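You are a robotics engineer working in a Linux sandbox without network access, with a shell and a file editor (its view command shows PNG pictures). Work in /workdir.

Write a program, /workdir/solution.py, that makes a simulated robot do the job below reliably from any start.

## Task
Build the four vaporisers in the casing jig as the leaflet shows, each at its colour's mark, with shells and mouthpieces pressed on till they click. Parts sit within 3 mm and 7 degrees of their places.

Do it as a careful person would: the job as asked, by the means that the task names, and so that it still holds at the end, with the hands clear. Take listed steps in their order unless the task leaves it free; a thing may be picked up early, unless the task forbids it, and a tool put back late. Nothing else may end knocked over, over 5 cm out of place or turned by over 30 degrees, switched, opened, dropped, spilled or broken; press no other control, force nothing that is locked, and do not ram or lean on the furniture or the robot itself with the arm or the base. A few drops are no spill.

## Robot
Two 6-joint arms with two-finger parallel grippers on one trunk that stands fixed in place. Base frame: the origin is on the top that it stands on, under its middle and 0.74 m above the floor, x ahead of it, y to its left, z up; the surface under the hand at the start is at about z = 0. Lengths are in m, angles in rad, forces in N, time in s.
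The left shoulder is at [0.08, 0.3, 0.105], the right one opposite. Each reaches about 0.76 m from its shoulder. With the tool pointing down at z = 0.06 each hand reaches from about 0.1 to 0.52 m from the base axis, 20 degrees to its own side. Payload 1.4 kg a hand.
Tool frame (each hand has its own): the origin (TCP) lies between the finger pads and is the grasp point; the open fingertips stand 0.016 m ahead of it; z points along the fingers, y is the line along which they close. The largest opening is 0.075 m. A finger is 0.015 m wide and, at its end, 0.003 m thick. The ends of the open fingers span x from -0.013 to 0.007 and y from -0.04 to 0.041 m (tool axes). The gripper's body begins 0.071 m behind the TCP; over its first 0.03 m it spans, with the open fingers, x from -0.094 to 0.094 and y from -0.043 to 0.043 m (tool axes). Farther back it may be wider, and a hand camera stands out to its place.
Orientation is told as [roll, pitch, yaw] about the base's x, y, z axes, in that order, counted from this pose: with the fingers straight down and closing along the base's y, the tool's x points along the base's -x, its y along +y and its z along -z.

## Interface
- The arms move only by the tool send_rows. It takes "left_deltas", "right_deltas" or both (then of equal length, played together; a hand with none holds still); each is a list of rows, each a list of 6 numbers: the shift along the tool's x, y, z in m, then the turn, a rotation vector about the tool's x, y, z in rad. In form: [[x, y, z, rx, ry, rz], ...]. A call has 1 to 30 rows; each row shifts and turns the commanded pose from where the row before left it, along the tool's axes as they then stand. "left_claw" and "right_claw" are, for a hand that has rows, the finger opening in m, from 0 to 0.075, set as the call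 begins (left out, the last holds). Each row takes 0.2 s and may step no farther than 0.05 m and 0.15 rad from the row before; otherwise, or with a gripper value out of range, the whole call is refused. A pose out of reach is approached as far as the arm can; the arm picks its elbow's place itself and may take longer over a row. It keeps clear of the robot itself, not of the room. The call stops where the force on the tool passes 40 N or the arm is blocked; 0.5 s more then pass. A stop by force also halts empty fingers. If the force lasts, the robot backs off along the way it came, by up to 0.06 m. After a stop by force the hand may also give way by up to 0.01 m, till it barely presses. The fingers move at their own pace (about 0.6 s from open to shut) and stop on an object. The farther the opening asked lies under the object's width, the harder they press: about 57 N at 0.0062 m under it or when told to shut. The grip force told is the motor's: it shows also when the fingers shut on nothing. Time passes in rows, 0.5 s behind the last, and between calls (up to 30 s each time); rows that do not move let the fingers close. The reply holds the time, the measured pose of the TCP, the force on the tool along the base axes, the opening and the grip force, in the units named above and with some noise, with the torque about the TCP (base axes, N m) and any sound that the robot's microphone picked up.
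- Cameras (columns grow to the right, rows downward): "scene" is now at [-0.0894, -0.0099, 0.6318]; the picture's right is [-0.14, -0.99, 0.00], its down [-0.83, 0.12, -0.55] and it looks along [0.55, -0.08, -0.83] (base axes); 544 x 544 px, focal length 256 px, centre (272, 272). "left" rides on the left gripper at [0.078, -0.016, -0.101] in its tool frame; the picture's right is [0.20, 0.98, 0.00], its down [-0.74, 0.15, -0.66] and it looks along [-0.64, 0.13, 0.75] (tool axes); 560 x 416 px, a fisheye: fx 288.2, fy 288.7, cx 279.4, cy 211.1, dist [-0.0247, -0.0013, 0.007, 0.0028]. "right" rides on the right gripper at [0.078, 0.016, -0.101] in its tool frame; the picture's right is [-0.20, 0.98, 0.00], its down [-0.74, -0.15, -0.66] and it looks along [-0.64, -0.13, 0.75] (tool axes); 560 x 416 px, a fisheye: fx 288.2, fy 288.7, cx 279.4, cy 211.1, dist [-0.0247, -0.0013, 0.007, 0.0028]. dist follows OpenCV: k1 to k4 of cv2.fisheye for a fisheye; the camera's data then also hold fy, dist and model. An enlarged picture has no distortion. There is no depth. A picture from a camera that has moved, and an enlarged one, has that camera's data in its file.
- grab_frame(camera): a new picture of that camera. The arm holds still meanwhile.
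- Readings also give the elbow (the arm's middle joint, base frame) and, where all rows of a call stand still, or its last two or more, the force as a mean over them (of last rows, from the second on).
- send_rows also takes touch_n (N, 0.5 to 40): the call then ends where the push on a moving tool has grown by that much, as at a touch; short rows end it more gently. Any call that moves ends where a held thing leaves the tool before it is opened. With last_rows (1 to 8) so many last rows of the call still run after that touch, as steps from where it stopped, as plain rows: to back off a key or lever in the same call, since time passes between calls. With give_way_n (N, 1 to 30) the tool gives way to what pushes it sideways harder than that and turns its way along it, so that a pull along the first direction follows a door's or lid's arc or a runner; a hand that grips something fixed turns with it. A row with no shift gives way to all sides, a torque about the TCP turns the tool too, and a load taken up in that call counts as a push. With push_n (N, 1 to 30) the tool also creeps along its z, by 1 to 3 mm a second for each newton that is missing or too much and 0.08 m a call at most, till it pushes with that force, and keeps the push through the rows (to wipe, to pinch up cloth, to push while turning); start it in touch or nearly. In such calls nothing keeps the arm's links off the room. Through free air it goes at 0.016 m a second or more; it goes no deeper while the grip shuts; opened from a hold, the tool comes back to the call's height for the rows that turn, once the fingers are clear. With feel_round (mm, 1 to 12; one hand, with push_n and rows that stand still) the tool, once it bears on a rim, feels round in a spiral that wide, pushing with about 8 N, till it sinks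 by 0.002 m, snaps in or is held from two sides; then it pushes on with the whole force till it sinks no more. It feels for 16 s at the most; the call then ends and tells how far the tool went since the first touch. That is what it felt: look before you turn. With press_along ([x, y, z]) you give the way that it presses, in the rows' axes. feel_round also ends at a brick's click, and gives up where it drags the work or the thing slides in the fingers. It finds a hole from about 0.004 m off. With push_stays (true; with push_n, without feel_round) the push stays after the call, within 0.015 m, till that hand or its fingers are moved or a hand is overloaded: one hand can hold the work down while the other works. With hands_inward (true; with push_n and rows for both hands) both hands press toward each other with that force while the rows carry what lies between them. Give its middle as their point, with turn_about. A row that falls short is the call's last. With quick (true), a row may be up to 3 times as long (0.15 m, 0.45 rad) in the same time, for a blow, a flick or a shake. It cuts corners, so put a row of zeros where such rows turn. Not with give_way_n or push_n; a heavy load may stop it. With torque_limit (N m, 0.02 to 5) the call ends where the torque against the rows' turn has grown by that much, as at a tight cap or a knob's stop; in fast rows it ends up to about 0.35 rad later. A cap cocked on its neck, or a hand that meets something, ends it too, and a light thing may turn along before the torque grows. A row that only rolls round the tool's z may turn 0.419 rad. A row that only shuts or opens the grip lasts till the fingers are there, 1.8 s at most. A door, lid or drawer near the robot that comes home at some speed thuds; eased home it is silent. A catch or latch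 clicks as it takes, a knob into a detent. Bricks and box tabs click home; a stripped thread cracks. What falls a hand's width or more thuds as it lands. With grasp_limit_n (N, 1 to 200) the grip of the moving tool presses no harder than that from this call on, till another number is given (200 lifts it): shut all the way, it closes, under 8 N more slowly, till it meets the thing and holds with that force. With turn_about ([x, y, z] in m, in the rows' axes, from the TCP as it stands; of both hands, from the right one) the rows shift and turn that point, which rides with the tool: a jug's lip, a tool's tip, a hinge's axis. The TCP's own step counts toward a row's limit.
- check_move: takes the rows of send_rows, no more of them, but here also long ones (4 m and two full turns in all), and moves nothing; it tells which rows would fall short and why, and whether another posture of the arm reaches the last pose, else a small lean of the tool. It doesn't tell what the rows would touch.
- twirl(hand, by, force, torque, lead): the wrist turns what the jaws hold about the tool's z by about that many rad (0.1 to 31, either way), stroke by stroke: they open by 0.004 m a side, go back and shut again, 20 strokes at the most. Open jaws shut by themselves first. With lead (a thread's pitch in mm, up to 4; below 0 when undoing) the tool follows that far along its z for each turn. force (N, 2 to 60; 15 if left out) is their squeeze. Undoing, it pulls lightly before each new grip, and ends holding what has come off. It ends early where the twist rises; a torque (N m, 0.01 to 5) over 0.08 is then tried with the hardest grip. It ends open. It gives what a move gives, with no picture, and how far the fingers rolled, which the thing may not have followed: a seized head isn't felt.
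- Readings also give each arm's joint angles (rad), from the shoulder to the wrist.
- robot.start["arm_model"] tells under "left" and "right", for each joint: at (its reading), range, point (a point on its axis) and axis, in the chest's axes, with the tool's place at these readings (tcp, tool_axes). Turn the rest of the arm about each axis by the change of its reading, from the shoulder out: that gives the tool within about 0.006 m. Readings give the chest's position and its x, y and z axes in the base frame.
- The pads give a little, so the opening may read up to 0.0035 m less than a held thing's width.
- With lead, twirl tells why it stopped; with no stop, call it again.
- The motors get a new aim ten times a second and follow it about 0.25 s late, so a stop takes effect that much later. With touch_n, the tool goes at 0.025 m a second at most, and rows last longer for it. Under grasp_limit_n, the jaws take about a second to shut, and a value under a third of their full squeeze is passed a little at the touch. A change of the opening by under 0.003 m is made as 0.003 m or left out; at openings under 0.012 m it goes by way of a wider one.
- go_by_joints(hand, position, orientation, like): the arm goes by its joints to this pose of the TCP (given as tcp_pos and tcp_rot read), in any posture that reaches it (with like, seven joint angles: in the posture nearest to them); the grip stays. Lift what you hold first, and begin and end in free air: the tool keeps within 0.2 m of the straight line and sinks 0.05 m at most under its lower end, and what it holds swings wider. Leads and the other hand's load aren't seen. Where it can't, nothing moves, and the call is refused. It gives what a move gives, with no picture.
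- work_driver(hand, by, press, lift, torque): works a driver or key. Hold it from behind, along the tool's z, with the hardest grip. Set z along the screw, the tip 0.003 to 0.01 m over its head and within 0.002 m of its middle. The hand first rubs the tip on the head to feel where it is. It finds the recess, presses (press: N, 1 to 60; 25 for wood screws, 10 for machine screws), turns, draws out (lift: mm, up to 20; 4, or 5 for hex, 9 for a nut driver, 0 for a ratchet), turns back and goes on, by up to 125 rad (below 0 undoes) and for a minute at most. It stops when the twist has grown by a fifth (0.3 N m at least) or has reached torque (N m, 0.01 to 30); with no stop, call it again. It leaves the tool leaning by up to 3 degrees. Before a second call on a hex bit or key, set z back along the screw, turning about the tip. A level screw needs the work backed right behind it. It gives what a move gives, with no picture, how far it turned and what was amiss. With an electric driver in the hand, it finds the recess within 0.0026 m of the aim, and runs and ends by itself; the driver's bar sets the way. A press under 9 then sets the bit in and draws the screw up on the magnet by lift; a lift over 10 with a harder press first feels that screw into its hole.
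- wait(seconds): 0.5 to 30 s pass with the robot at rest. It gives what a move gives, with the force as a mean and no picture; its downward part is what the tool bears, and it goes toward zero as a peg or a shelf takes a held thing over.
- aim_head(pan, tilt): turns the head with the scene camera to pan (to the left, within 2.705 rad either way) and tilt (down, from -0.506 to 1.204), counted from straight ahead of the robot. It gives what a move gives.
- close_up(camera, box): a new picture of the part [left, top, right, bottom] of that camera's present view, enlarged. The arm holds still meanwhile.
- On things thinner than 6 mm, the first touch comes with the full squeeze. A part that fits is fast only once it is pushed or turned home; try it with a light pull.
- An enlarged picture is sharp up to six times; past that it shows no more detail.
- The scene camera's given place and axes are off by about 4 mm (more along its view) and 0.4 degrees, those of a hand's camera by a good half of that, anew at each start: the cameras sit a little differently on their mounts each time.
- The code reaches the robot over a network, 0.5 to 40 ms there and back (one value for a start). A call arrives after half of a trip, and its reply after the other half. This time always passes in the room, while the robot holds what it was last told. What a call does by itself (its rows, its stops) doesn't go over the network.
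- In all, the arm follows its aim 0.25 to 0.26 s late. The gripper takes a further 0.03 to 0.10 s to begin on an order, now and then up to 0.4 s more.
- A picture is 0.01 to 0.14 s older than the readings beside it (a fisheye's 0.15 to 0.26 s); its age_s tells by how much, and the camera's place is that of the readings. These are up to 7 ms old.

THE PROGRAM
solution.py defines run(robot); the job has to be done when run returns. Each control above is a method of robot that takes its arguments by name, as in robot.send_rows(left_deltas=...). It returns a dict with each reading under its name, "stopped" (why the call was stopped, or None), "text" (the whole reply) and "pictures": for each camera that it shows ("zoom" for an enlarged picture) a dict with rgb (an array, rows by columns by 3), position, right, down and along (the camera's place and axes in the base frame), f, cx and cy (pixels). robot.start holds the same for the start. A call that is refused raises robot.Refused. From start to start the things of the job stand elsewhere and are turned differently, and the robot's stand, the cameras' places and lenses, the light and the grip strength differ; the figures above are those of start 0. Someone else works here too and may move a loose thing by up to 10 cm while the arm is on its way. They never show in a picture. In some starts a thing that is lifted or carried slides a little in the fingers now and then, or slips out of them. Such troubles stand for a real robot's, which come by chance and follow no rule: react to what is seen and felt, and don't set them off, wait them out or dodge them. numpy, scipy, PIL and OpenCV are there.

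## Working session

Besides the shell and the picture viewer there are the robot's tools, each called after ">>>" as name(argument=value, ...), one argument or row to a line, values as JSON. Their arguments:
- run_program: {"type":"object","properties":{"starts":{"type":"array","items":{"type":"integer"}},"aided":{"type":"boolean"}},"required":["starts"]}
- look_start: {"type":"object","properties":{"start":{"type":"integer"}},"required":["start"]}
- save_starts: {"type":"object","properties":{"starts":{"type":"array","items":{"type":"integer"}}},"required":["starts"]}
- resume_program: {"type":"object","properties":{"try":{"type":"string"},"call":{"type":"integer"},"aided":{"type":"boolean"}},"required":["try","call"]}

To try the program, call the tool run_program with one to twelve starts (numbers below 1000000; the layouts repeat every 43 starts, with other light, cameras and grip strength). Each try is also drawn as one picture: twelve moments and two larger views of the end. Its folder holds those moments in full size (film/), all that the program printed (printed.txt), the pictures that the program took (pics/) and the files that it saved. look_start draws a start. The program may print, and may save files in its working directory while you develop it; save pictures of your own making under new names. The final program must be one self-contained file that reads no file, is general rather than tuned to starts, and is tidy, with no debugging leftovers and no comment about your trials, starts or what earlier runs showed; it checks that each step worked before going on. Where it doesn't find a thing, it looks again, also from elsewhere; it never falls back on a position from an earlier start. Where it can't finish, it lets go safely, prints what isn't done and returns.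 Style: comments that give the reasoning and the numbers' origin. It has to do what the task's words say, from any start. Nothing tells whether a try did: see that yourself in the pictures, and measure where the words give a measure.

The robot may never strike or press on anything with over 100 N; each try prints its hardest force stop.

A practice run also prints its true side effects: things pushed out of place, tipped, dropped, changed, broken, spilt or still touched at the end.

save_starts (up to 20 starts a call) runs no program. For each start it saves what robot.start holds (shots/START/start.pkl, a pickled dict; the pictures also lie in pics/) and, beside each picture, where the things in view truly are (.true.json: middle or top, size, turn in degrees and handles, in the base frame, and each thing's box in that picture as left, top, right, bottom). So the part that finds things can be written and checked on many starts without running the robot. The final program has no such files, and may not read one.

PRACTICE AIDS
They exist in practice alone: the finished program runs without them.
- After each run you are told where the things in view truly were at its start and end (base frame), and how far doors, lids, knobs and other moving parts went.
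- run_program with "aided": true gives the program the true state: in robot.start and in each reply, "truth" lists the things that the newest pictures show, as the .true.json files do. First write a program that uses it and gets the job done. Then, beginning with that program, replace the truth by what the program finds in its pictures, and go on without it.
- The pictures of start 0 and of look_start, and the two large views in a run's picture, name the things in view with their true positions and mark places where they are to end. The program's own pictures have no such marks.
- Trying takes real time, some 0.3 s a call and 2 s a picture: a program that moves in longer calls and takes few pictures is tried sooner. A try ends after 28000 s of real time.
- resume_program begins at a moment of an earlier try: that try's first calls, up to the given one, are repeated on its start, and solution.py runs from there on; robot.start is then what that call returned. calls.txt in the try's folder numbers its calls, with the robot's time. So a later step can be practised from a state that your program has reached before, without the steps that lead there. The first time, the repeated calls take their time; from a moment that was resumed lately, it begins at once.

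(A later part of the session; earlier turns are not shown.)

>>> run_program(
  starts=[38,39,40,41,42,401,410,423,437,449],
)

```text
start 38: the program ran to its end; ended at 1430 s after 1147 calls; force stops 0; side effects: none; picture: runs/040_start38/film.png
truly, at the start (base frame, m): red end cap middle [0.146, 0.213, 0.009], turned -103.0 degrees; padded core middle [0.172, -0.005, 0.04], turned -158.0 degrees; top seal middle [0.147, 0.153, 0.007], turned -129.0 degrees; yellow end cap middle [0.348, 0.348, 0.009], turned -108.0 degrees; padded core middle [0.395, 0.218, 0.012], turned 104.0 degrees; top seal middle [0.088, -0.106, 0.007], turned -140.0 degrees; blue end cap middle [0.159, 0.275, 0.009], turned 112.0 degrees; padded core middle [0.242, 0.062, 0.04], turned 55.0 degrees; top seal middle [0.221, -0.044, 0.007], turned -87.0 degrees; purple end cap middle [0.213, 0.177, 0.009], turned -82.0 degrees; padded core middle [0.439, -0.154, 0.04], turned 41.0 degrees; top seal middle [0.296, -0.183, 0.007], turned -159.0 degrees; red shell middle [0.465, 0.303, 0.012], turned 76.0 degrees; red mouthpiece middle [0.377, -0.128, 0.01], turned -16.0 degrees; yellow shell middle [0.274, 0.366, 0.012], turned -113.0 degrees; yellow mouthpiece middle [0.513, -0.18, 0.01], turned 180.0 degrees
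truly, at the end (base frame, m): red end cap middle [0.303, 0.183, 0.015], turned -89.0 degrees; padded core middle [0.303, 0.183, 0.049], turned -89.0 degrees; top seal middle [0.303, 0.121, 0.087], turned -92.0 degrees; padded core middle [0.303, -0.002, 0.049], turned -88.0 degrees; blue end cap middle [0.303, 0.059, 0.015], turned 91.0 degrees; padded core middle [0.303, 0.121, 0.049], turned -91.0 degrees; top seal middle [0.303, 0.183, 0.087], turned -89.0 degrees; purple end cap middle [0.303, -0.003, 0.015], turned -88.0 degrees; padded core middle [0.304, 0.06, 0.049], turned -89.0 degrees; top seal middle [0.303, 0.059, 0.087], turned -88.0 degrees; red shell middle [0.303, 0.183, 0.053], turned -89.0 degrees; red mouthpiece middle [0.303, 0.183, 0.1], turned -88.0 degrees; yellow shell middle [0.303, 0.121, 0.053], turned 88.0 degrees; yellow mouthpiece middle [0.303, 0.121, 0.1], turned -91.0 degrees; blue shell middle [0.303, 0.059, 0.053], turned -89.0 degrees; blue mouthpiece middle [0.303, 0.059, 0.1], turned -88.0 degrees
Looking again: the yellow end cap slipped out of the left hand.
Looking again: the right arm would meet the robot itself.
Looking again: the core slipped out of the left hand.
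Looking again: the yellow shell slipped out of the left hand.
Looking again: the top seal slipped out of the right hand.
All four vaporisers are built.

start 39: the program ran to its end; ended at 1118 s after 872 calls; force stops 0; side effects: none; picture: runs/040_start39/film.png
truly, at the start (base frame, m): red end cap middle [0.3, 0.106, 0.009], turned -47.0 degrees; padded core middle [0.205, -0.021, 0.04], turned -169.0 degrees; top seal middle [0.144, -0.219, 0.007], turned -102.0 degrees; yellow end cap middle [0.159, 0.086, 0.009], turned -124.0 degrees; padded core middle [0.312, -0.241, 0.046], turned -29.0 degrees; top seal middle [0.228, -0.215, 0.007], turned 83.0 degrees; blue end cap middle [0.201, -0.123, 0.009], turned 2.0 degrees; padded core middle [0.447, -0.346, 0.04], turned 75.0 degrees; top seal middle [0.466, -0.074, 0.007], turned 62.0 degrees; purple end cap middle [0.292, 0.197, 0.009], turned -157.0 degrees; padded core middle [0.128, -0.139, 0.04], turned -56.0 degrees; top seal middle [0.204, -0.315, 0.007], turned -17.0 degrees; red shell middle [0.468, 0.07, 0.012], turned -156.0 degrees; red mouthpiece middle [0.373, -0.351, 0.01], turned 178.0 degrees; yellow shell middle [0.385, 0.181, 0.037], turned -124.0 degrees; yellow mouthpiece middle [0.494, -0.444, 0.01], turned 142.0 degrees
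truly, at the end (base frame, m): red end cap middle [0.303, -0.017, 0.015], turned 90.0 degrees; padded core middle [0.303, -0.018, 0.049], turned -89.0 degrees; top seal middle [0.303, -0.14, 0.087], turned -91.0 degrees; yellow end cap middle [0.303, -0.079, 0.015], turned -91.0 degrees; padded core middle [0.303, -0.202, 0.049], turned -91.0 degrees; top seal middle [0.303, -0.079, 0.087], turned 88.0 degrees; blue end cap middle [0.303, -0.141, 0.015], turned 88.0 degrees; padded core middle [0.303, -0.08, 0.049], turned -91.0 degrees; top seal middle [0.303, -0.017, 0.087], turned 90.0 degrees; purple end cap middle [0.303, -0.203, 0.015], turned 89.0 degrees; top seal middle [0.204, -0.315, 0.007], turned -17.0 degrees; red shell middle [0.303, -0.017, 0.053], turned -90.0 degrees; red mouthpiece middle [0.303, -0.017, 0.1], turned 89.0 degrees; yellow shell middle [0.303, -0.079, 0.053], turned 89.0 degrees; yellow mouthpiece middle [0.303, -0.079, 0.1], turned 89.0 degrees; blue shell middle [0.303, -0.141, 0.053], turned -92.0 degrees
Looking again: the purple shell is not where it was seen.
Looking again: no shell that is still needed can be gripped.
Looking again: no shell that is still needed can be gripped.
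Looking again: no shell that is still needed can be gripped.
Looking again: no shell that is still needed can be gripped.
Not done: purple from its shell on.

start 40: the program ran to its end; ended at 1163 s after 973 calls; force stops 0; side effects: none; picture: runs/040_start40/film.png
truly, at the start (base frame, m): red end cap middle [0.474, 0.128, 0.009], turned 128.0 degrees; padded core middle [0.377, -0.085, 0.04], turned 23.0 degrees; top seal middle [0.213, -0.204, 0.007], turned 166.0 degrees; yellow end cap middle [0.172, -0.063, 0.009], turned 1.0 degrees; padded core middle [0.153, -0.012, 0.04], turned 21.0 degrees; top seal middle [0.389, -0.358, 0.007], turned 142.0 degrees; blue end cap middle [0.475, 0.378, 0.009], turned 129.0 degrees; padded core middle [0.207, -0.128, 0.04], turned -179.0 degrees; top seal middle [0.216, 0.028, 0.007], turned 87.0 degrees; purple end cap middle [0.118, 0.098, 0.009], turned 166.0 degrees; padded core middle [0.35, 0.165, 0.04], turned -62.0 degrees; top seal middle [0.271, -0.348, 0.007], turned 77.0 degrees; red shell middle [0.365, 0.23, 0.037], turned -126.0 degrees; red mouthpiece middle [0.473, -0.173, 0.01], turned -142.0 degrees; yellow shell middle [0.254, 0.25, 0.012], turned -111.0 degrees; yellow mouthpiece middle [0.285, -0.26, 0.015], turned -75.0 degrees
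truly, at the end (base frame, m): red end cap middle [0.303, 0.083, 0.015], turned 90.0 degrees; padded core middle [0.377, -0.085, 0.04], turned 23.0 degrees; top seal middle [0.302, -0.104, 0.087], turned -89.0 degrees; yellow end cap middle [0.303, 0.021, 0.015], turned -91.0 degrees; padded core middle [0.302, -0.104, 0.049], turned -89.0 degrees; top seal middle [0.303, 0.083, 0.087], turned -92.0 degrees; blue end cap middle [0.475, 0.378, 0.009], turned 129.0 degrees; padded core middle [0.303, 0.083, 0.049], turned -90.0 degrees; top seal middle [0.303, 0.021, 0.087], turned 89.0 degrees; purple end cap middle [0.303, -0.103, 0.015], turned -89.0 degrees; top seal middle [0.271, -0.348, 0.007], turned 77.0 degrees; red shell middle [0.303, 0.083, 0.053], turned 90.0 degrees; red mouthpiece middle [0.303, 0.083, 0.1], turned 90.0 degrees; yellow shell middle [0.303, 0.021, 0.053], turned -91.0 degrees; yellow mouthpiece middle [0.303, 0.021, 0.1], turned 88.0 degrees; blue shell middle [0.247, 0.177, 0.012], turned 79.0 degrees
Looking again: no end cap that is still needed can be found.
Looking again: no end cap that is still needed can be found.
Looking again: no end cap that is still needed can be found.
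Looking again: no end cap that is still needed can be found.
Not done: blue from its end cap on.

start 41: the program ran to its end; ended at 1132 s after 952 calls; force stops 0; side effects: none; picture: runs/040_start41/film.png
truly, at the start (base frame, m): red end cap middle [0.242, -0.014, 0.009], turned -78.0 degrees; padded core middle [0.139, -0.053, 0.04], turned -123.0 degrees; top seal middle [0.157, -0.128, 0.007], turned -169.0 degrees; yellow end cap middle [0.473, -0.289, 0.009], turned -77.0 degrees; padded core middle [0.213, -0.122, 0.04], turned 168.0 degrees; top seal middle [0.136, -0.5, 0.007], turned -142.0 degrees; blue end cap middle [0.356, -0.11, 0.009], turned -142.0 degrees; padded core middle [0.214, -0.185, 0.04], turned -69.0 degrees; top seal middle [0.485, -0.182, 0.007], turned 76.0 degrees; purple end cap middle [0.284, 0.084, 0.009], turned 142.0 degrees; padded core middle [0.245, -0.317, 0.04], turned -69.0 degrees; top seal middle [0.14, -0.294, 0.007], turned -93.0 degrees; red shell middle [0.416, -0.017, 0.012], turned -124.0 degrees; red mouthpiece middle [0.453, -0.393, 0.01], turned -46.0 degrees; yellow shell middle [0.359, 0.074, 0.012], turned -21.0 degrees; yellow mouthpiece middle [0.381, -0.547, 0.01], turned -40.0 degrees
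truly, at the end (base frame, m): red end cap middle [0.303, -0.117, 0.015], turned -90.0 degrees; padded core middle [0.304, -0.117, 0.049], turned -90.0 degrees; top seal middle [0.304, -0.179, 0.087], turned -90.0 degrees; yellow end cap middle [0.303, -0.179, 0.015], turned 90.0 degrees; padded core middle [0.303, -0.241, 0.049], turned -92.0 degrees; top seal middle [0.304, -0.117, 0.087], turned 89.0 degrees; blue end cap middle [0.303, -0.241, 0.015], turned -91.0 degrees; padded core middle [0.304, -0.18, 0.049], turned -90.0 degrees; top seal middle [0.303, -0.241, 0.087], turned 88.0 degrees; purple end cap middle [0.303, -0.303, 0.015], turned -90.0 degrees; padded core middle [0.303, -0.303, 0.049], turned -90.0 degrees; top seal middle [0.303, -0.303, 0.087], turned -91.0 degrees; red shell middle [0.303, -0.117, 0.053], turned 90.0 degrees; red mouthpiece middle [0.303, -0.117, 0.1], turned 89.0 degrees; yellow shell middle [0.303, -0.179, 0.053], turned -90.0 degrees; yellow mouthpiece middle [0.303, -0.179, 0.1], turned 89.0 degrees
All four vaporisers are built.

start 42: the program ran to its end; ended at 1250 s after 1020 calls; force stops 0; side effects: none; picture: runs/040_start42/film.png
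truly, at the start (base frame, m): red end cap middle [0.207, -0.244, 0.009], turned -122.0 degrees; padded core middle [0.159, -0.315, 0.04], turned 38.0 degrees; top seal middle [0.06, -0.479, 0.007], turned -40.0 degrees; yellow end cap middle [0.22, -0.335, 0.009], turned 171.0 degrees; padded core middle [0.158, -0.07, 0.04], turned 18.0 degrees; top seal middle [0.272, -0.51, 0.007], turned -137.0 degrees; blue end cap middle [0.205, -0.181, 0.009], turned -46.0 degrees; padded core middle [0.158, -0.021, 0.04], turned -143.0 degrees; top seal middle [0.48, -0.525, 0.007], turned 171.0 degrees; purple end cap middle [0.234, -0.029, 0.009], turned -144.0 degrees; padded core middle [0.199, -0.397, 0.04], turned 91.0 degrees; top seal middle [0.159, -0.262, 0.007], turned -88.0 degrees; red shell middle [0.464, -0.023, 0.012], turned 128.0 degrees; red mouthpiece middle [0.455, -0.402, 0.01], turned -57.0 degrees; yellow shell middle [0.315, 0.03, 0.037], turned -83.0 degrees; yellow mouthpiece middle [0.369, -0.498, 0.015], turned -123.0 degrees
truly, at the end (base frame, m): red end cap middle [0.303, -0.117, 0.015], turned -92.0 degrees; padded core middle [0.303, -0.303, 0.049], turned -90.0 degrees; yellow end cap middle [0.303, -0.179, 0.015], turned -91.0 degrees; padded core middle [0.303, -0.24, 0.049], turned -90.0 degrees; top seal middle [0.303, -0.117, 0.087], turned 89.0 degrees; blue end cap middle [0.303, -0.241, 0.015], turned 89.0 degrees; padded core middle [0.303, -0.118, 0.049], turned -92.0 degrees; top seal middle [0.303, -0.241, 0.087], turned -90.0 degrees; purple end cap middle [0.303, -0.303, 0.015], turned -90.0 degrees; padded core middle [0.304, -0.18, 0.049], turned -91.0 degrees; top seal middle [0.303, -0.303, 0.087], turned 90.0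 degrees; red shell middle [0.303, -0.117, 0.053], turned 88.0 degrees; red mouthpiece middle [0.303, -0.117, 0.1], turned -92.0 degrees; yellow shell middle [0.303, -0.179, 0.053], turned -91.0 degrees; yellow mouthpiece middle [0.303, -0.179, 0.1], turned 89.0 degrees; blue shell middle [0.303, -0.241, 0.053], turned -91.0 degrees
Looking again: the fingers did not get hold of the yellow end cap.
Looking again: the purple end cap slipped out of the right hand.
All four vaporisers are built.

start 401: the program ran to its end; ended at 1370 s after 1085 calls; force stops 0; side effects: none; picture: runs/040_start401/film.png
truly, at the start (base frame, m): red end cap middle [0.328, 0.358, 0.009], turned -24.0 degrees; padded core middle [0.343, 0.414, 0.04], turned -27.0 degrees; top seal middle [0.192, -0.233, 0.007], turned 56.0 degrees; padded core middle [0.264, 0.194, 0.046], turned -161.0 degrees; top seal middle [0.143, -0.142, 0.007], turned 143.0 degrees; blue end cap middle [0.108, 0.083, 0.009], turned -79.0 degrees; padded core middle [0.031, -0.079, 0.04], turned 29.0 degrees; top seal middle [0.477, -0.031, 0.007], turned -81.0 degrees; purple end cap middle [0.36, 0.161, 0.009], turned -64.0 degrees; padded core middle [0.16, 0.127, 0.04], turned 60.0 degrees; top seal middle [0.204, 0.065, 0.007], turned 79.0 degrees; red shell middle [0.441, 0.273, 0.012], turned 140.0 degrees; red mouthpiece middle [0.342, -0.105, 0.01], turned 77.0 degrees; yellow shell middle [0.262, 0.394, 0.012], turned -177.0 degrees; yellow mouthpiece middle [0.445, -0.097, 0.01], turned 124.0 degrees; blue shell middle [0.375, 0.285, 0.037], turned -95.0 degrees
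truly, at the end (base frame, m): red end cap middle [0.303, 0.183, 0.015], turned -90.0 degrees; padded core middle [0.303, 0.183, 0.049], turned -90.0 degrees; yellow end cap middle [0.303, 0.121, 0.015], turned 91.0 degrees; padded core middle [0.303, 0.059, 0.049], turned -92.0 degrees; blue end cap middle [0.303, 0.059, 0.015], turned -91.0 degrees; top seal middle [0.303, 0.059, 0.087], turned -92.0 degrees; purple end cap middle [0.303, -0.003, 0.015], turned -90.0 degrees; padded core middle [0.303, 0.121, 0.049], turned -89.0 degrees; top seal middle [0.303, 0.183, 0.087], turned 90.0 degrees; red shell middle [0.303, 0.183, 0.053], turned 90.0 degrees; red mouthpiece middle [0.303, 0.183, 0.1], turned 92.0 degrees; yellow shell middle [0.303, 0.121, 0.053], turned 91.0 degrees; yellow mouthpiece middle [0.303, 0.121, 0.1], turned -88.0 degrees; blue shell middle [0.303, 0.059, 0.053], turned 89.0 degrees; blue mouthpiece middle [0.303, 0.059, 0.1], turned -90.0 degrees; purple shell middle [0.303, -0.003, 0.053], turned -90.0 degrees
All four vaporisers are built.

start 410: the program ran to its end; ended at 1282 s after 1029 calls; force stops 0; side effects: none; picture: runs/040_start410/film.png
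truly, at the start (base frame, m): red end cap middle [0.226, 0.164, 0.009], turned 52.0 degrees; padded core middle [0.434, 0.17, 0.04], turned -180.0 degrees; yellow end cap middle [0.198, 0.226, 0.009], turned 147.0 degrees; padded core middle [0.3, -0.255, 0.04], turned 77.0 degrees; top seal middle [0.183, -0.195, 0.007], turned -87.0 degrees; blue end cap middle [0.33, 0.213, 0.009], turned -2.0 degrees; padded core middle [0.441, -0.048, 0.04], turned 100.0 degrees; top seal middle [0.118, 0.006, 0.007], turned 160.0 degrees; purple end cap middle [0.305, -0.064, 0.009], turned -62.0 degrees; padded core middle [0.213, -0.421, 0.04], turned -148.0 degrees; top seal middle [0.433, -0.23, 0.007], turned 9.0 degrees; red shell middle [0.425, 0.096, 0.012], turned 58.0 degrees; red mouthpiece middle [0.361, -0.246, 0.01], turned -147.0 degrees; yellow shell middle [0.388, 0.223, 0.037], turned -68.0 degrees; yellow mouthpiece middle [0.475, -0.311, 0.01], turned -118.0 degrees; blue shell middle [0.305, 0.009, 0.012], turned -172.0 degrees
truly, at the end (base frame, m): red end cap middle [0.253, 0.033, 0.015], turned -90.0 degrees; padded core middle [0.253, -0.091, 0.049], turned -91.0 degrees; yellow end cap middle [0.253, -0.029, 0.015], turned -90.0 degrees; padded core middle [0.253, -0.03, 0.049], turned -90.0 degrees; top seal middle [0.253, -0.091, 0.087], turned -91.0 degrees; padded core middle [0.253, -0.153, 0.049], turned -90.0 degrees; top seal middle [0.253, -0.029, 0.087], turned -91.0 degrees; purple end cap middle [0.253, -0.153, 0.015], turned 90.0 degrees; top seal middle [0.254, 0.033, 0.087], turned 90.0 degrees; red shell middle [0.253, 0.033, 0.053], turned 90.0 degrees; red mouthpiece middle [0.253, 0.033, 0.1], turned -90.0 degrees; yellow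 shell middle [0.253, -0.029, 0.053], turned -90.0 degrees; yellow mouthpiece middle [0.253, -0.029, 0.1], turned 90.0 degrees; blue shell middle [0.253, -0.091, 0.053], turned -90.0 degrees; blue mouthpiece middle [0.253, -0.091, 0.1], turned -91.0 degrees; purple shell middle [0.253, -0.153, 0.053], turned 90.0 degrees
Looking again: the top seal slipped out of the right hand.
Looking again: the purple mouthpiece slipped out of the right hand.
Looking again: the red mouthpiece slipped out of the right hand.
All four vaporisers are built.

start 423: the program ran to its end; ended at 1591 s after 1097 calls; force stops 0; side effects: padded core is still touched; picture: runs/040_start423/film.png
truly, at the start (base frame, m): red end cap middle [0.346, 0.371, 0.009], turned 122.0 degrees; padded core middle [0.351, 0.091, 0.04], turned 32.0 degrees; top seal middle [0.217, -0.141, 0.007], turned 94.0 degrees; yellow end cap middle [0.47, 0.328, 0.009], turned -26.0 degrees; padded core middle [0.447, 0.41, 0.04], turned 61.0 degrees; top seal middle [0.291, -0.222, 0.007], turned -35.0 degrees; padded core middle [0.208, 0.191, 0.009], turned 96.0 degrees; top seal middle [0.168, -0.03, 0.007], turned -103.0 degrees; purple end cap middle [0.123, 0.146, 0.009], turned -91.0 degrees; padded core middle [0.469, 0.011, 0.04], turned 110.0 degrees; top seal middle [0.226, -0.003, 0.007], turned 84.0 degrees; red shell middle [0.478, 0.214, 0.037], turned -87.0 degrees; red mouthpiece middle [0.479, -0.071, 0.01], turned 80.0 degrees; yellow shell middle [0.271, 0.297, 0.012], turned -11.0 degrees; yellow mouthpiece middle [0.477, -0.145, 0.01], turned -8.0 degrees; blue shell middle [0.367, 0.271, 0.037], turned -82.0 degrees
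truly, at the end (base frame, m): red end cap middle [0.303, 0.183, 0.015], turned 90.0 degrees; padded core middle [0.303, 0.184, 0.049], turned -90.0 degrees; yellow end cap middle [0.303, 0.121, 0.015], turned -88.0 degrees; top seal middle [0.291, -0.222, 0.007], turned -35.0 degrees; blue end cap middle [0.303, 0.059, 0.015], turned 90.0 degrees; padded core middle [0.304, 0.06, 0.049], turned -90.0 degrees; top seal middle [0.304, 0.059, 0.087], turned -90.0 degrees; purple end cap middle [0.303, -0.003, 0.015], turned -90.0 degrees; padded core middle [0.132, 0.334, 0.024], turned -63.0 degrees; top seal middle [0.303, 0.183, 0.087], turned 90.0 degrees; red shell middle [0.303, 0.183, 0.053], turned -90.0 degrees; red mouthpiece middle [0.303, 0.183, 0.1], turned 91.0 degrees; yellow shell middle [0.303, 0.121, 0.053], turned -88.0 degrees; yellow mouthpiece middle [0.303, 0.121, 0.1], turned -88.0 degrees; blue shell middle [0.303, 0.059, 0.053], turned -90.0 degrees; blue mouthpiece middle [0.303, 0.059, 0.1], turned -90.0 degrees
Looking again: the fingers did not get hold of the blue end cap.
Looking again: the core slipped out of the left hand.
Looking again: the fingers did not get hold of the core.
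Looking again: no core that is still needed can be found.
Looking again: no core that is still needed can be found.
Looking again: no core that is still needed can be found.
Looking again: no core that is still needed can be found.
Looking again: the red mouthpiece slipped out of the left hand.
Not done: purple from its core on.

start 437: the program ran to its end; ended at 1336 s after 1095 calls; force stops 0; side effects: none; picture: runs/040_start437/film.png
truly, at the start (base frame, m): red end cap middle [0.209, 0.17, 0.009], turned -178.0 degrees; padded core middle [0.196, 0.115, 0.04], turned -57.0 degrees; top seal middle [0.116, -0.16, 0.007], turned 177.0 degrees; yellow end cap middle [0.288, 0.408, 0.009], turned 44.0 degrees; padded core middle [0.214, 0.076, 0.009], turned 89.0 degrees; top seal middle [0.419, -0.077, 0.007], turned -116.0 degrees; blue end cap middle [0.167, 0.293, 0.009], turned 78.0 degrees; padded core middle [0.17, -0.088, 0.04], turned -169.0 degrees; top seal middle [0.196, -0.148, 0.007], turned 83.0 degrees; purple end cap middle [0.186, -0.016, 0.009], turned 45.0 degrees; padded core middle [0.182, 0.043, 0.04], turned 3.0 degrees; top seal middle [0.433, -0.136, 0.007], turned 173.0 degrees; red shell middle [0.423, 0.267, 0.012], turned -84.0 degrees; red mouthpiece middle [0.467, -0.086, 0.01], turned -62.0 degrees; yellow shell middle [0.373, 0.371, 0.012], turned -178.0 degrees; yellow mouthpiece middle [0.425, -0.203, 0.015], turned -85.0 degrees
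truly, at the end (base frame, m): red end cap middle [0.303, 0.183, 0.015], turned 88.0 degrees; padded core middle [0.303, 0.122, 0.049], turned -89.0 degrees; yellow end cap middle [0.303, 0.121, 0.015], turned -89.0 degrees; padded core middle [0.304, -0.004, 0.049], turned -90.0 degrees; top seal middle [0.304, -0.003, 0.087], turned -91.0 degrees; blue end cap middle [0.303, 0.059, 0.015], turned 90.0 degrees; padded core middle [0.304, 0.059, 0.049], turned -89.0 degrees; purple end cap middle [0.303, -0.003, 0.015], turned 90.0 degrees; padded core middle [0.303, 0.183, 0.049], turned -92.0 degrees; top seal middle [0.304, 0.06, 0.087], turned -88.0 degrees; red shell middle [0.303, 0.183, 0.053], turned -91.0 degrees; red mouthpiece middle [0.303, 0.183, 0.1], turned -90.0 degrees; yellow shell middle [0.303, 0.121, 0.053], turned -89.0 degrees; yellow mouthpiece middle [0.303, 0.121, 0.1], turned -88.0 degrees; blue shell middle [0.303, 0.059, 0.053], turned -90.0 degrees; blue mouthpiece middle [0.304, 0.059, 0.1], turned -89.0 degrees
Looking again: the yellow end cap is not where it was seen.
Looking again: the fingers did not get hold of the blue end cap.
Looking again: the blue shell slipped out of the left hand.
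All four vaporisers are built.

start 449: the program ran to its end; ended at 1271 s after 1048 calls; force stops 1, the hardest at 40 N; side effects: none; picture: runs/040_start449/film.png
truly, at the start (base frame, m): red end cap middle [0.141, -0.015, 0.009], turned 53.0 degrees; padded core middle [0.359, -0.204, 0.04], turned -23.0 degrees; top seal middle [0.171, -0.277, 0.007], turned 116.0 degrees; yellow end cap middle [0.173, -0.365, 0.009], turned -178.0 degrees; padded core middle [0.139, -0.466, 0.04], turned -134.0 degrees; top seal middle [0.252, -0.579, 0.007], turned 116.0 degrees; blue end cap middle [0.184, -0.097, 0.009], turned -120.0 degrees; padded core middle [0.481, -0.416, 0.04], turned -12.0 degrees; top seal middle [0.222, -0.285, 0.007], turned -171.0 degrees; purple end cap middle [0.193, -0.223, 0.009], turned 54.0 degrees; padded core middle [0.204, -0.19, 0.012], turned -89.0 degrees; top seal middle [0.29, -0.47, 0.007], turned 174.0 degrees; red shell middle [0.403, -0.125, 0.012], turned 62.0 degrees; red mouthpiece middle [0.4, -0.503, 0.01], turned -68.0 degrees; yellow shell middle [0.367, -0.02, 0.012], turned 117.0 degrees; yellow mouthpiece middle [0.401, -0.665, 0.01], turned -85.0 degrees
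truly, at the end (base frame, m): padded core middle [0.303, -0.218, 0.049], turned -92.0 degrees; top seal middle [0.304, -0.403, 0.087], turned -91.0 degrees; yellow end cap middle [0.303, -0.279, 0.015], turned -90.0 degrees; padded core middle [0.303, -0.341, 0.049], turned -91.0 degrees; top seal middle [0.303, -0.217, 0.087], turned -92.0 degrees; blue end cap middle [0.303, -0.341, 0.015], turned -91.0 degrees; padded core middle [0.303, -0.278, 0.049], turned -89.0 degrees; top seal middle [0.303, -0.278, 0.087], turned -88.0 degrees; purple end cap middle [0.303, -0.403, 0.015], turned 90.0 degrees; padded core middle [0.304, -0.403, 0.049], turned -90.0 degrees; top seal middle [0.303, -0.341, 0.087], turned 90.0 degrees; red shell middle [0.303, -0.217, 0.053], turned 88.0 degrees; red mouthpiece middle [0.303, -0.217, 0.1], turned -93.0 degrees; yellow shell middle [0.303, -0.279, 0.053], turned 91.0 degrees; yellow mouthpiece middle [0.303, -0.279, 0.1], turned -89.0 degrees; blue shell middle [0.303, -0.341, 0.053], turned 89.0 degrees
Looking again: the blue shell slipped out of the right hand.
Looking again: the top seal is not where it was seen.
All four vaporisers are built.
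```

```bash
cd /workdir; for s in 39 40 423; do echo == $s; ls runs/040_start$s | head -20; ls runs/040_start$s/pics | wc -l; cat runs/040_start$s/printed.txt; done; wc -l src/*
```

```text
== 39
calls.txt
film
film.png
pics
printed.txt
solution.py
490
Looking again: the purple shell is not where it was seen.
Looking again: no shell that is still needed can be gripped.
Looking again: no shell that is still needed can be gripped.
Looking again: no shell that is still needed can be gripped.
Looking again: no shell that is still needed can be gripped.
Not done: purple from its shell on.
== 40
calls.txt
film
film.png
pics
printed.txt
solution.py
540
Looking again: no end cap that is still needed can be found.
Looking again: no end cap that is still needed can be found.
Looking again: no end cap that is still needed can be found.
Looking again: no end cap that is still needed can be found.
Not done: blue from its end cap on.
== 423
calls.txt
film
film.png
pics
printed.txt
solution.py
654
Looking again: the fingers did not get hold of the blue end cap.
Looking again: the core slipped out of the left hand.
Looking again: the fingers did not get hold of the core.
Looking again: no core that is still needed can be found.
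Looking again: no core that is still needed can be found.
Looking again: no core that is still needed can be found.
Looking again: no core that is still needed can be found.
Looking again: the red mouthpiece slipped out of the left hand.
Not done: purple from its core on.
      0 src/__pycache__
    121 src/a_geom.py
    104 src/b_shape.py
    189 src/c_parts.py
    295 src/d_view.py
    109 src/devlog.py
    314 src/e_find.py
    402 src/f_arm.py
    487 src/g_plan.py
    344 src/h_bench.py
    421 src/i_hands.py
    171 src/j_job.py
   2957 totalwc: src/__pycache__: Is a directory
```

```bash
cd /workdir; cat src/j_job.py
```

```text
from i_hands import *  # DEV


# ---------------------------------------------------------------------------
# The job: what to do next, and what to do when that goes wrong.
# ---------------------------------------------------------------------------
class Job(Hands):
    TRIES = 12  # so many troubles with one nest, and it is left as it is
    PATIENCE = 40  # the same for the whole job
    ROUNDS = 400  # a job without troubles takes about 70

    def __init__(self, robot):
        super().__init__(robot)
        self.move, self.nest = None, None  # the move under way, and the nest that it is made for
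        self.checked = None  # the step at which stock was last taken; None after a trouble
        self.fumbles = 0  # troubles with the part that is now in the hand

    def step(self):
        """The first of the leaflet's steps that is not done, and the nests that still need it."""
        nests = [nest for nest in self.nests if nest.kind and nest.troubles < self.TRIES]
        nests = [nest for nest in nests if nest in dev.choose(self)]  # DEV
        step = min((len(nest.parts) for nest in nests), default=len(STEPS))
        return step, [nest for nest in nests if len(nest.parts) == step]

    def take_stock(self):
        """Finds out anew where everything is."""
        view, screens = self.survey()
        for nest in self.nests:
            if nest.doubtful or any(nest.takes(part) and part.last_seen is not None
                                    and norm((part.last_seen - nest.T[:3, 3])[:2]) < 0.04 for part in self.missing()):
                self.inspect(nest)
        sought = self.missing()
        patches = self.search(view, screens, 0.75, sought)
        for part in sought:
            if part.T is not None and any(t.shape is part.shape and norm(t.middle - part.middle) < 10 * MM for t in self.misread):
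                patches.append(part.middle)
                part.T = None
        dev.scene(view, self.parts, screens)  # DEV
        for arm in self.arms:
            if not arm.calibrated:
                self.calibrate(arm)
        step, nests = self.step()
        needed = any(nest.takes(part) for nest in nests for part in self.missing())
        if self.missing():
            self.scout(view, screens, patches, 10 if needed else 5 * bool(nests))
        self.checked = step
        dev.checkpoint("stock", self)  # DEV

    def planner(self, part):
        return Planner(self.arms, self.things(), part, self.zone, self.move)

    def in_the_way(self, nest, part):
        """Whether another loose part is where this one has to come down."""
        seat, kind = nest.seats(part.kind)[0], part.kind
        points = np.vstack([apply(shift(z=z) @ seat, part.shape.points[::5]) for z in np.linspace(0, kind.rise + HOVER, 5)])
        others = [other for other in self.loose() if other is not part]
        return room_among(others, np.c_[points, np.zeros(len(points))]).min() < 2 * MM

    def seats_for(self, part):
        return next(nest for nest in self.nests if part.paint in (nest.colour, WHITE)).seats(part.kind)

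    def choose(self, nests):
        """The best move for one of these nests. Where there is none, one that makes room."""
        options, crowded = [], []
        for nest in nests:
            for part in [part for part in self.loose() if nest.takes(part)]:
                planner, seat = self.planner(part), nest.begun(part)
                if seat is not None:
                    move = planner.straight_in(planner.builds([seat]))
                    move.begun = True
                else:
                    move = Move() if self.in_the_way(nest, part) else planner.to_seat(nest.seats(part.kind))
                if np.isfinite(move.cost):
                    options.append((move.cost + 0.3 * (move.arm is not self.out), move, nest))
                else:
                    crowded.append((nest, part, nest.T[:3, 3] if planner.can_pick() else part.middle))
            if options and not nest.kind.coloured:  # any of the like parts will do for any nest
                break
        if options:
            return min(options, key=lambda option: option[0])[1:]
        for reach in (0.06, 0.11):
            for nest, part, spot in crowded:
                for other in sorted(self.loose(), key=lambda other: norm((other.middle - spot)[:2])):
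                    if other is not part and norm((other.middle - spot)[:2]) < reach + other.shape.radius:
                        move = self.planner(other).aside(self.seats_for(other), [part.middle, nest.T[:3, 3]])
                        if np.isfinite(move.cost):
                            return move, nest
        for nest, part, _ in crowded:  # set down anywhere else, it may lie better
            move = self.planner(part).aside(nest.seats(part.kind), [part.middle]) if part.carries < 4 else Move()
            if np.isfinite(move.cost):
                return move, nest
        for nest in nests:
            nest.troubles += 3
        for _, part, _ in crowded:
            self.distrust(part, part)
        raise Trouble(f"no {nests[0].kind.name} that is still needed can be {'gripped' if crowded else 'found'}")

    def deliver(self):
        """Brings the held part to where it was meant for. If it has slid, that is planned anew;
        after a trouble it is set down, so that stock can be taken."""
        arm, part, nest = self.move.arm, self.move.part, self.nest
        if self.fumbles > 3:
            return self.abandon(arm)
        if self.fumbles or self.shifted(self.move):
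            planner, move = self.planner(part), Move()
            if nest.takes(part) and not self.fumbles and not self.in_the_way(nest, part):
                move = planner.to_seat(nest.seats(part.kind))
            if np.isinf(move.cost):
                move = planner.aside(self.seats_for(part), [nest.T[:3, 3]])
            # Failing all else, it goes back to where it was taken from.
            self.move = move if np.isfinite(move.cost) else Move(0, planner, arm, -1, part.T, 3 * MM, part.T)
            dev.move(self.move, "REPLAN")  # DEV
        if self.move.rest is None:
            self.build_in(self.move, nest)
        else:
            self.set_down(self.move)

    def advance(self):
        """Does the next thing that there is to do; False when nothing is left."""
        if self.out and self.out.held:
            self.deliver()
            return True
        self.unfold()
        self.move, self.nest, self.fumbles = None, None, 0
        step, nests = self.step()
        if step != self.checked:
            self.take_stock()
        elif nests:
            self.move, self.nest = self.choose(nests)
            dev.move(self.move, "MOVE")  # DEV
            self.take(self.move)
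        else:
            return False
        return True

    def work(self):
        troubles = 0
        for _ in range(self.ROUNDS):
            try:
                if troubles > self.PATIENCE or not self.advance():
                    return
            except (Trouble, self.robot.Refused, ValueError, cv2.error) as trouble:
                dev.trouble(trouble, self)  # DEV
                print(f"Looking again: {trouble}.")
                troubles, self.checked = troubles + 1, None
                if self.move:
                    self.fumbles += 1
                    self.nest.troubles += 1
                    ways = [self.move.G, HALF_TURN @ self.move.G][:1 + self.move.part.kind.symmetric]
                    self.move.part.failed += [(self.move.arm, G) for G in ways]

    def close(self):
        """Leaves the hands empty and clear, and tells what is not done."""
        for _ in range(3):
            try:
                if self.out and self.out.held:
                    self.abandon(self.out)
                self.park()
            except (Trouble, self.robot.Refused) as trouble:
                print(f"While parking: {trouble}.")
        undone = [f"{COLOURS[nest.colour]} from its {nest.kind.name} on" for nest in self.nests if nest.kind]
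        if not self.nests:
            print("Not done: the jig was not found.")
        else:
            print(f"Not done: {'; '.join(undone)}." if undone else "All four vaporisers are built.")


def run(robot):
    job = Job(robot)
    job.work()
    job.close()
```

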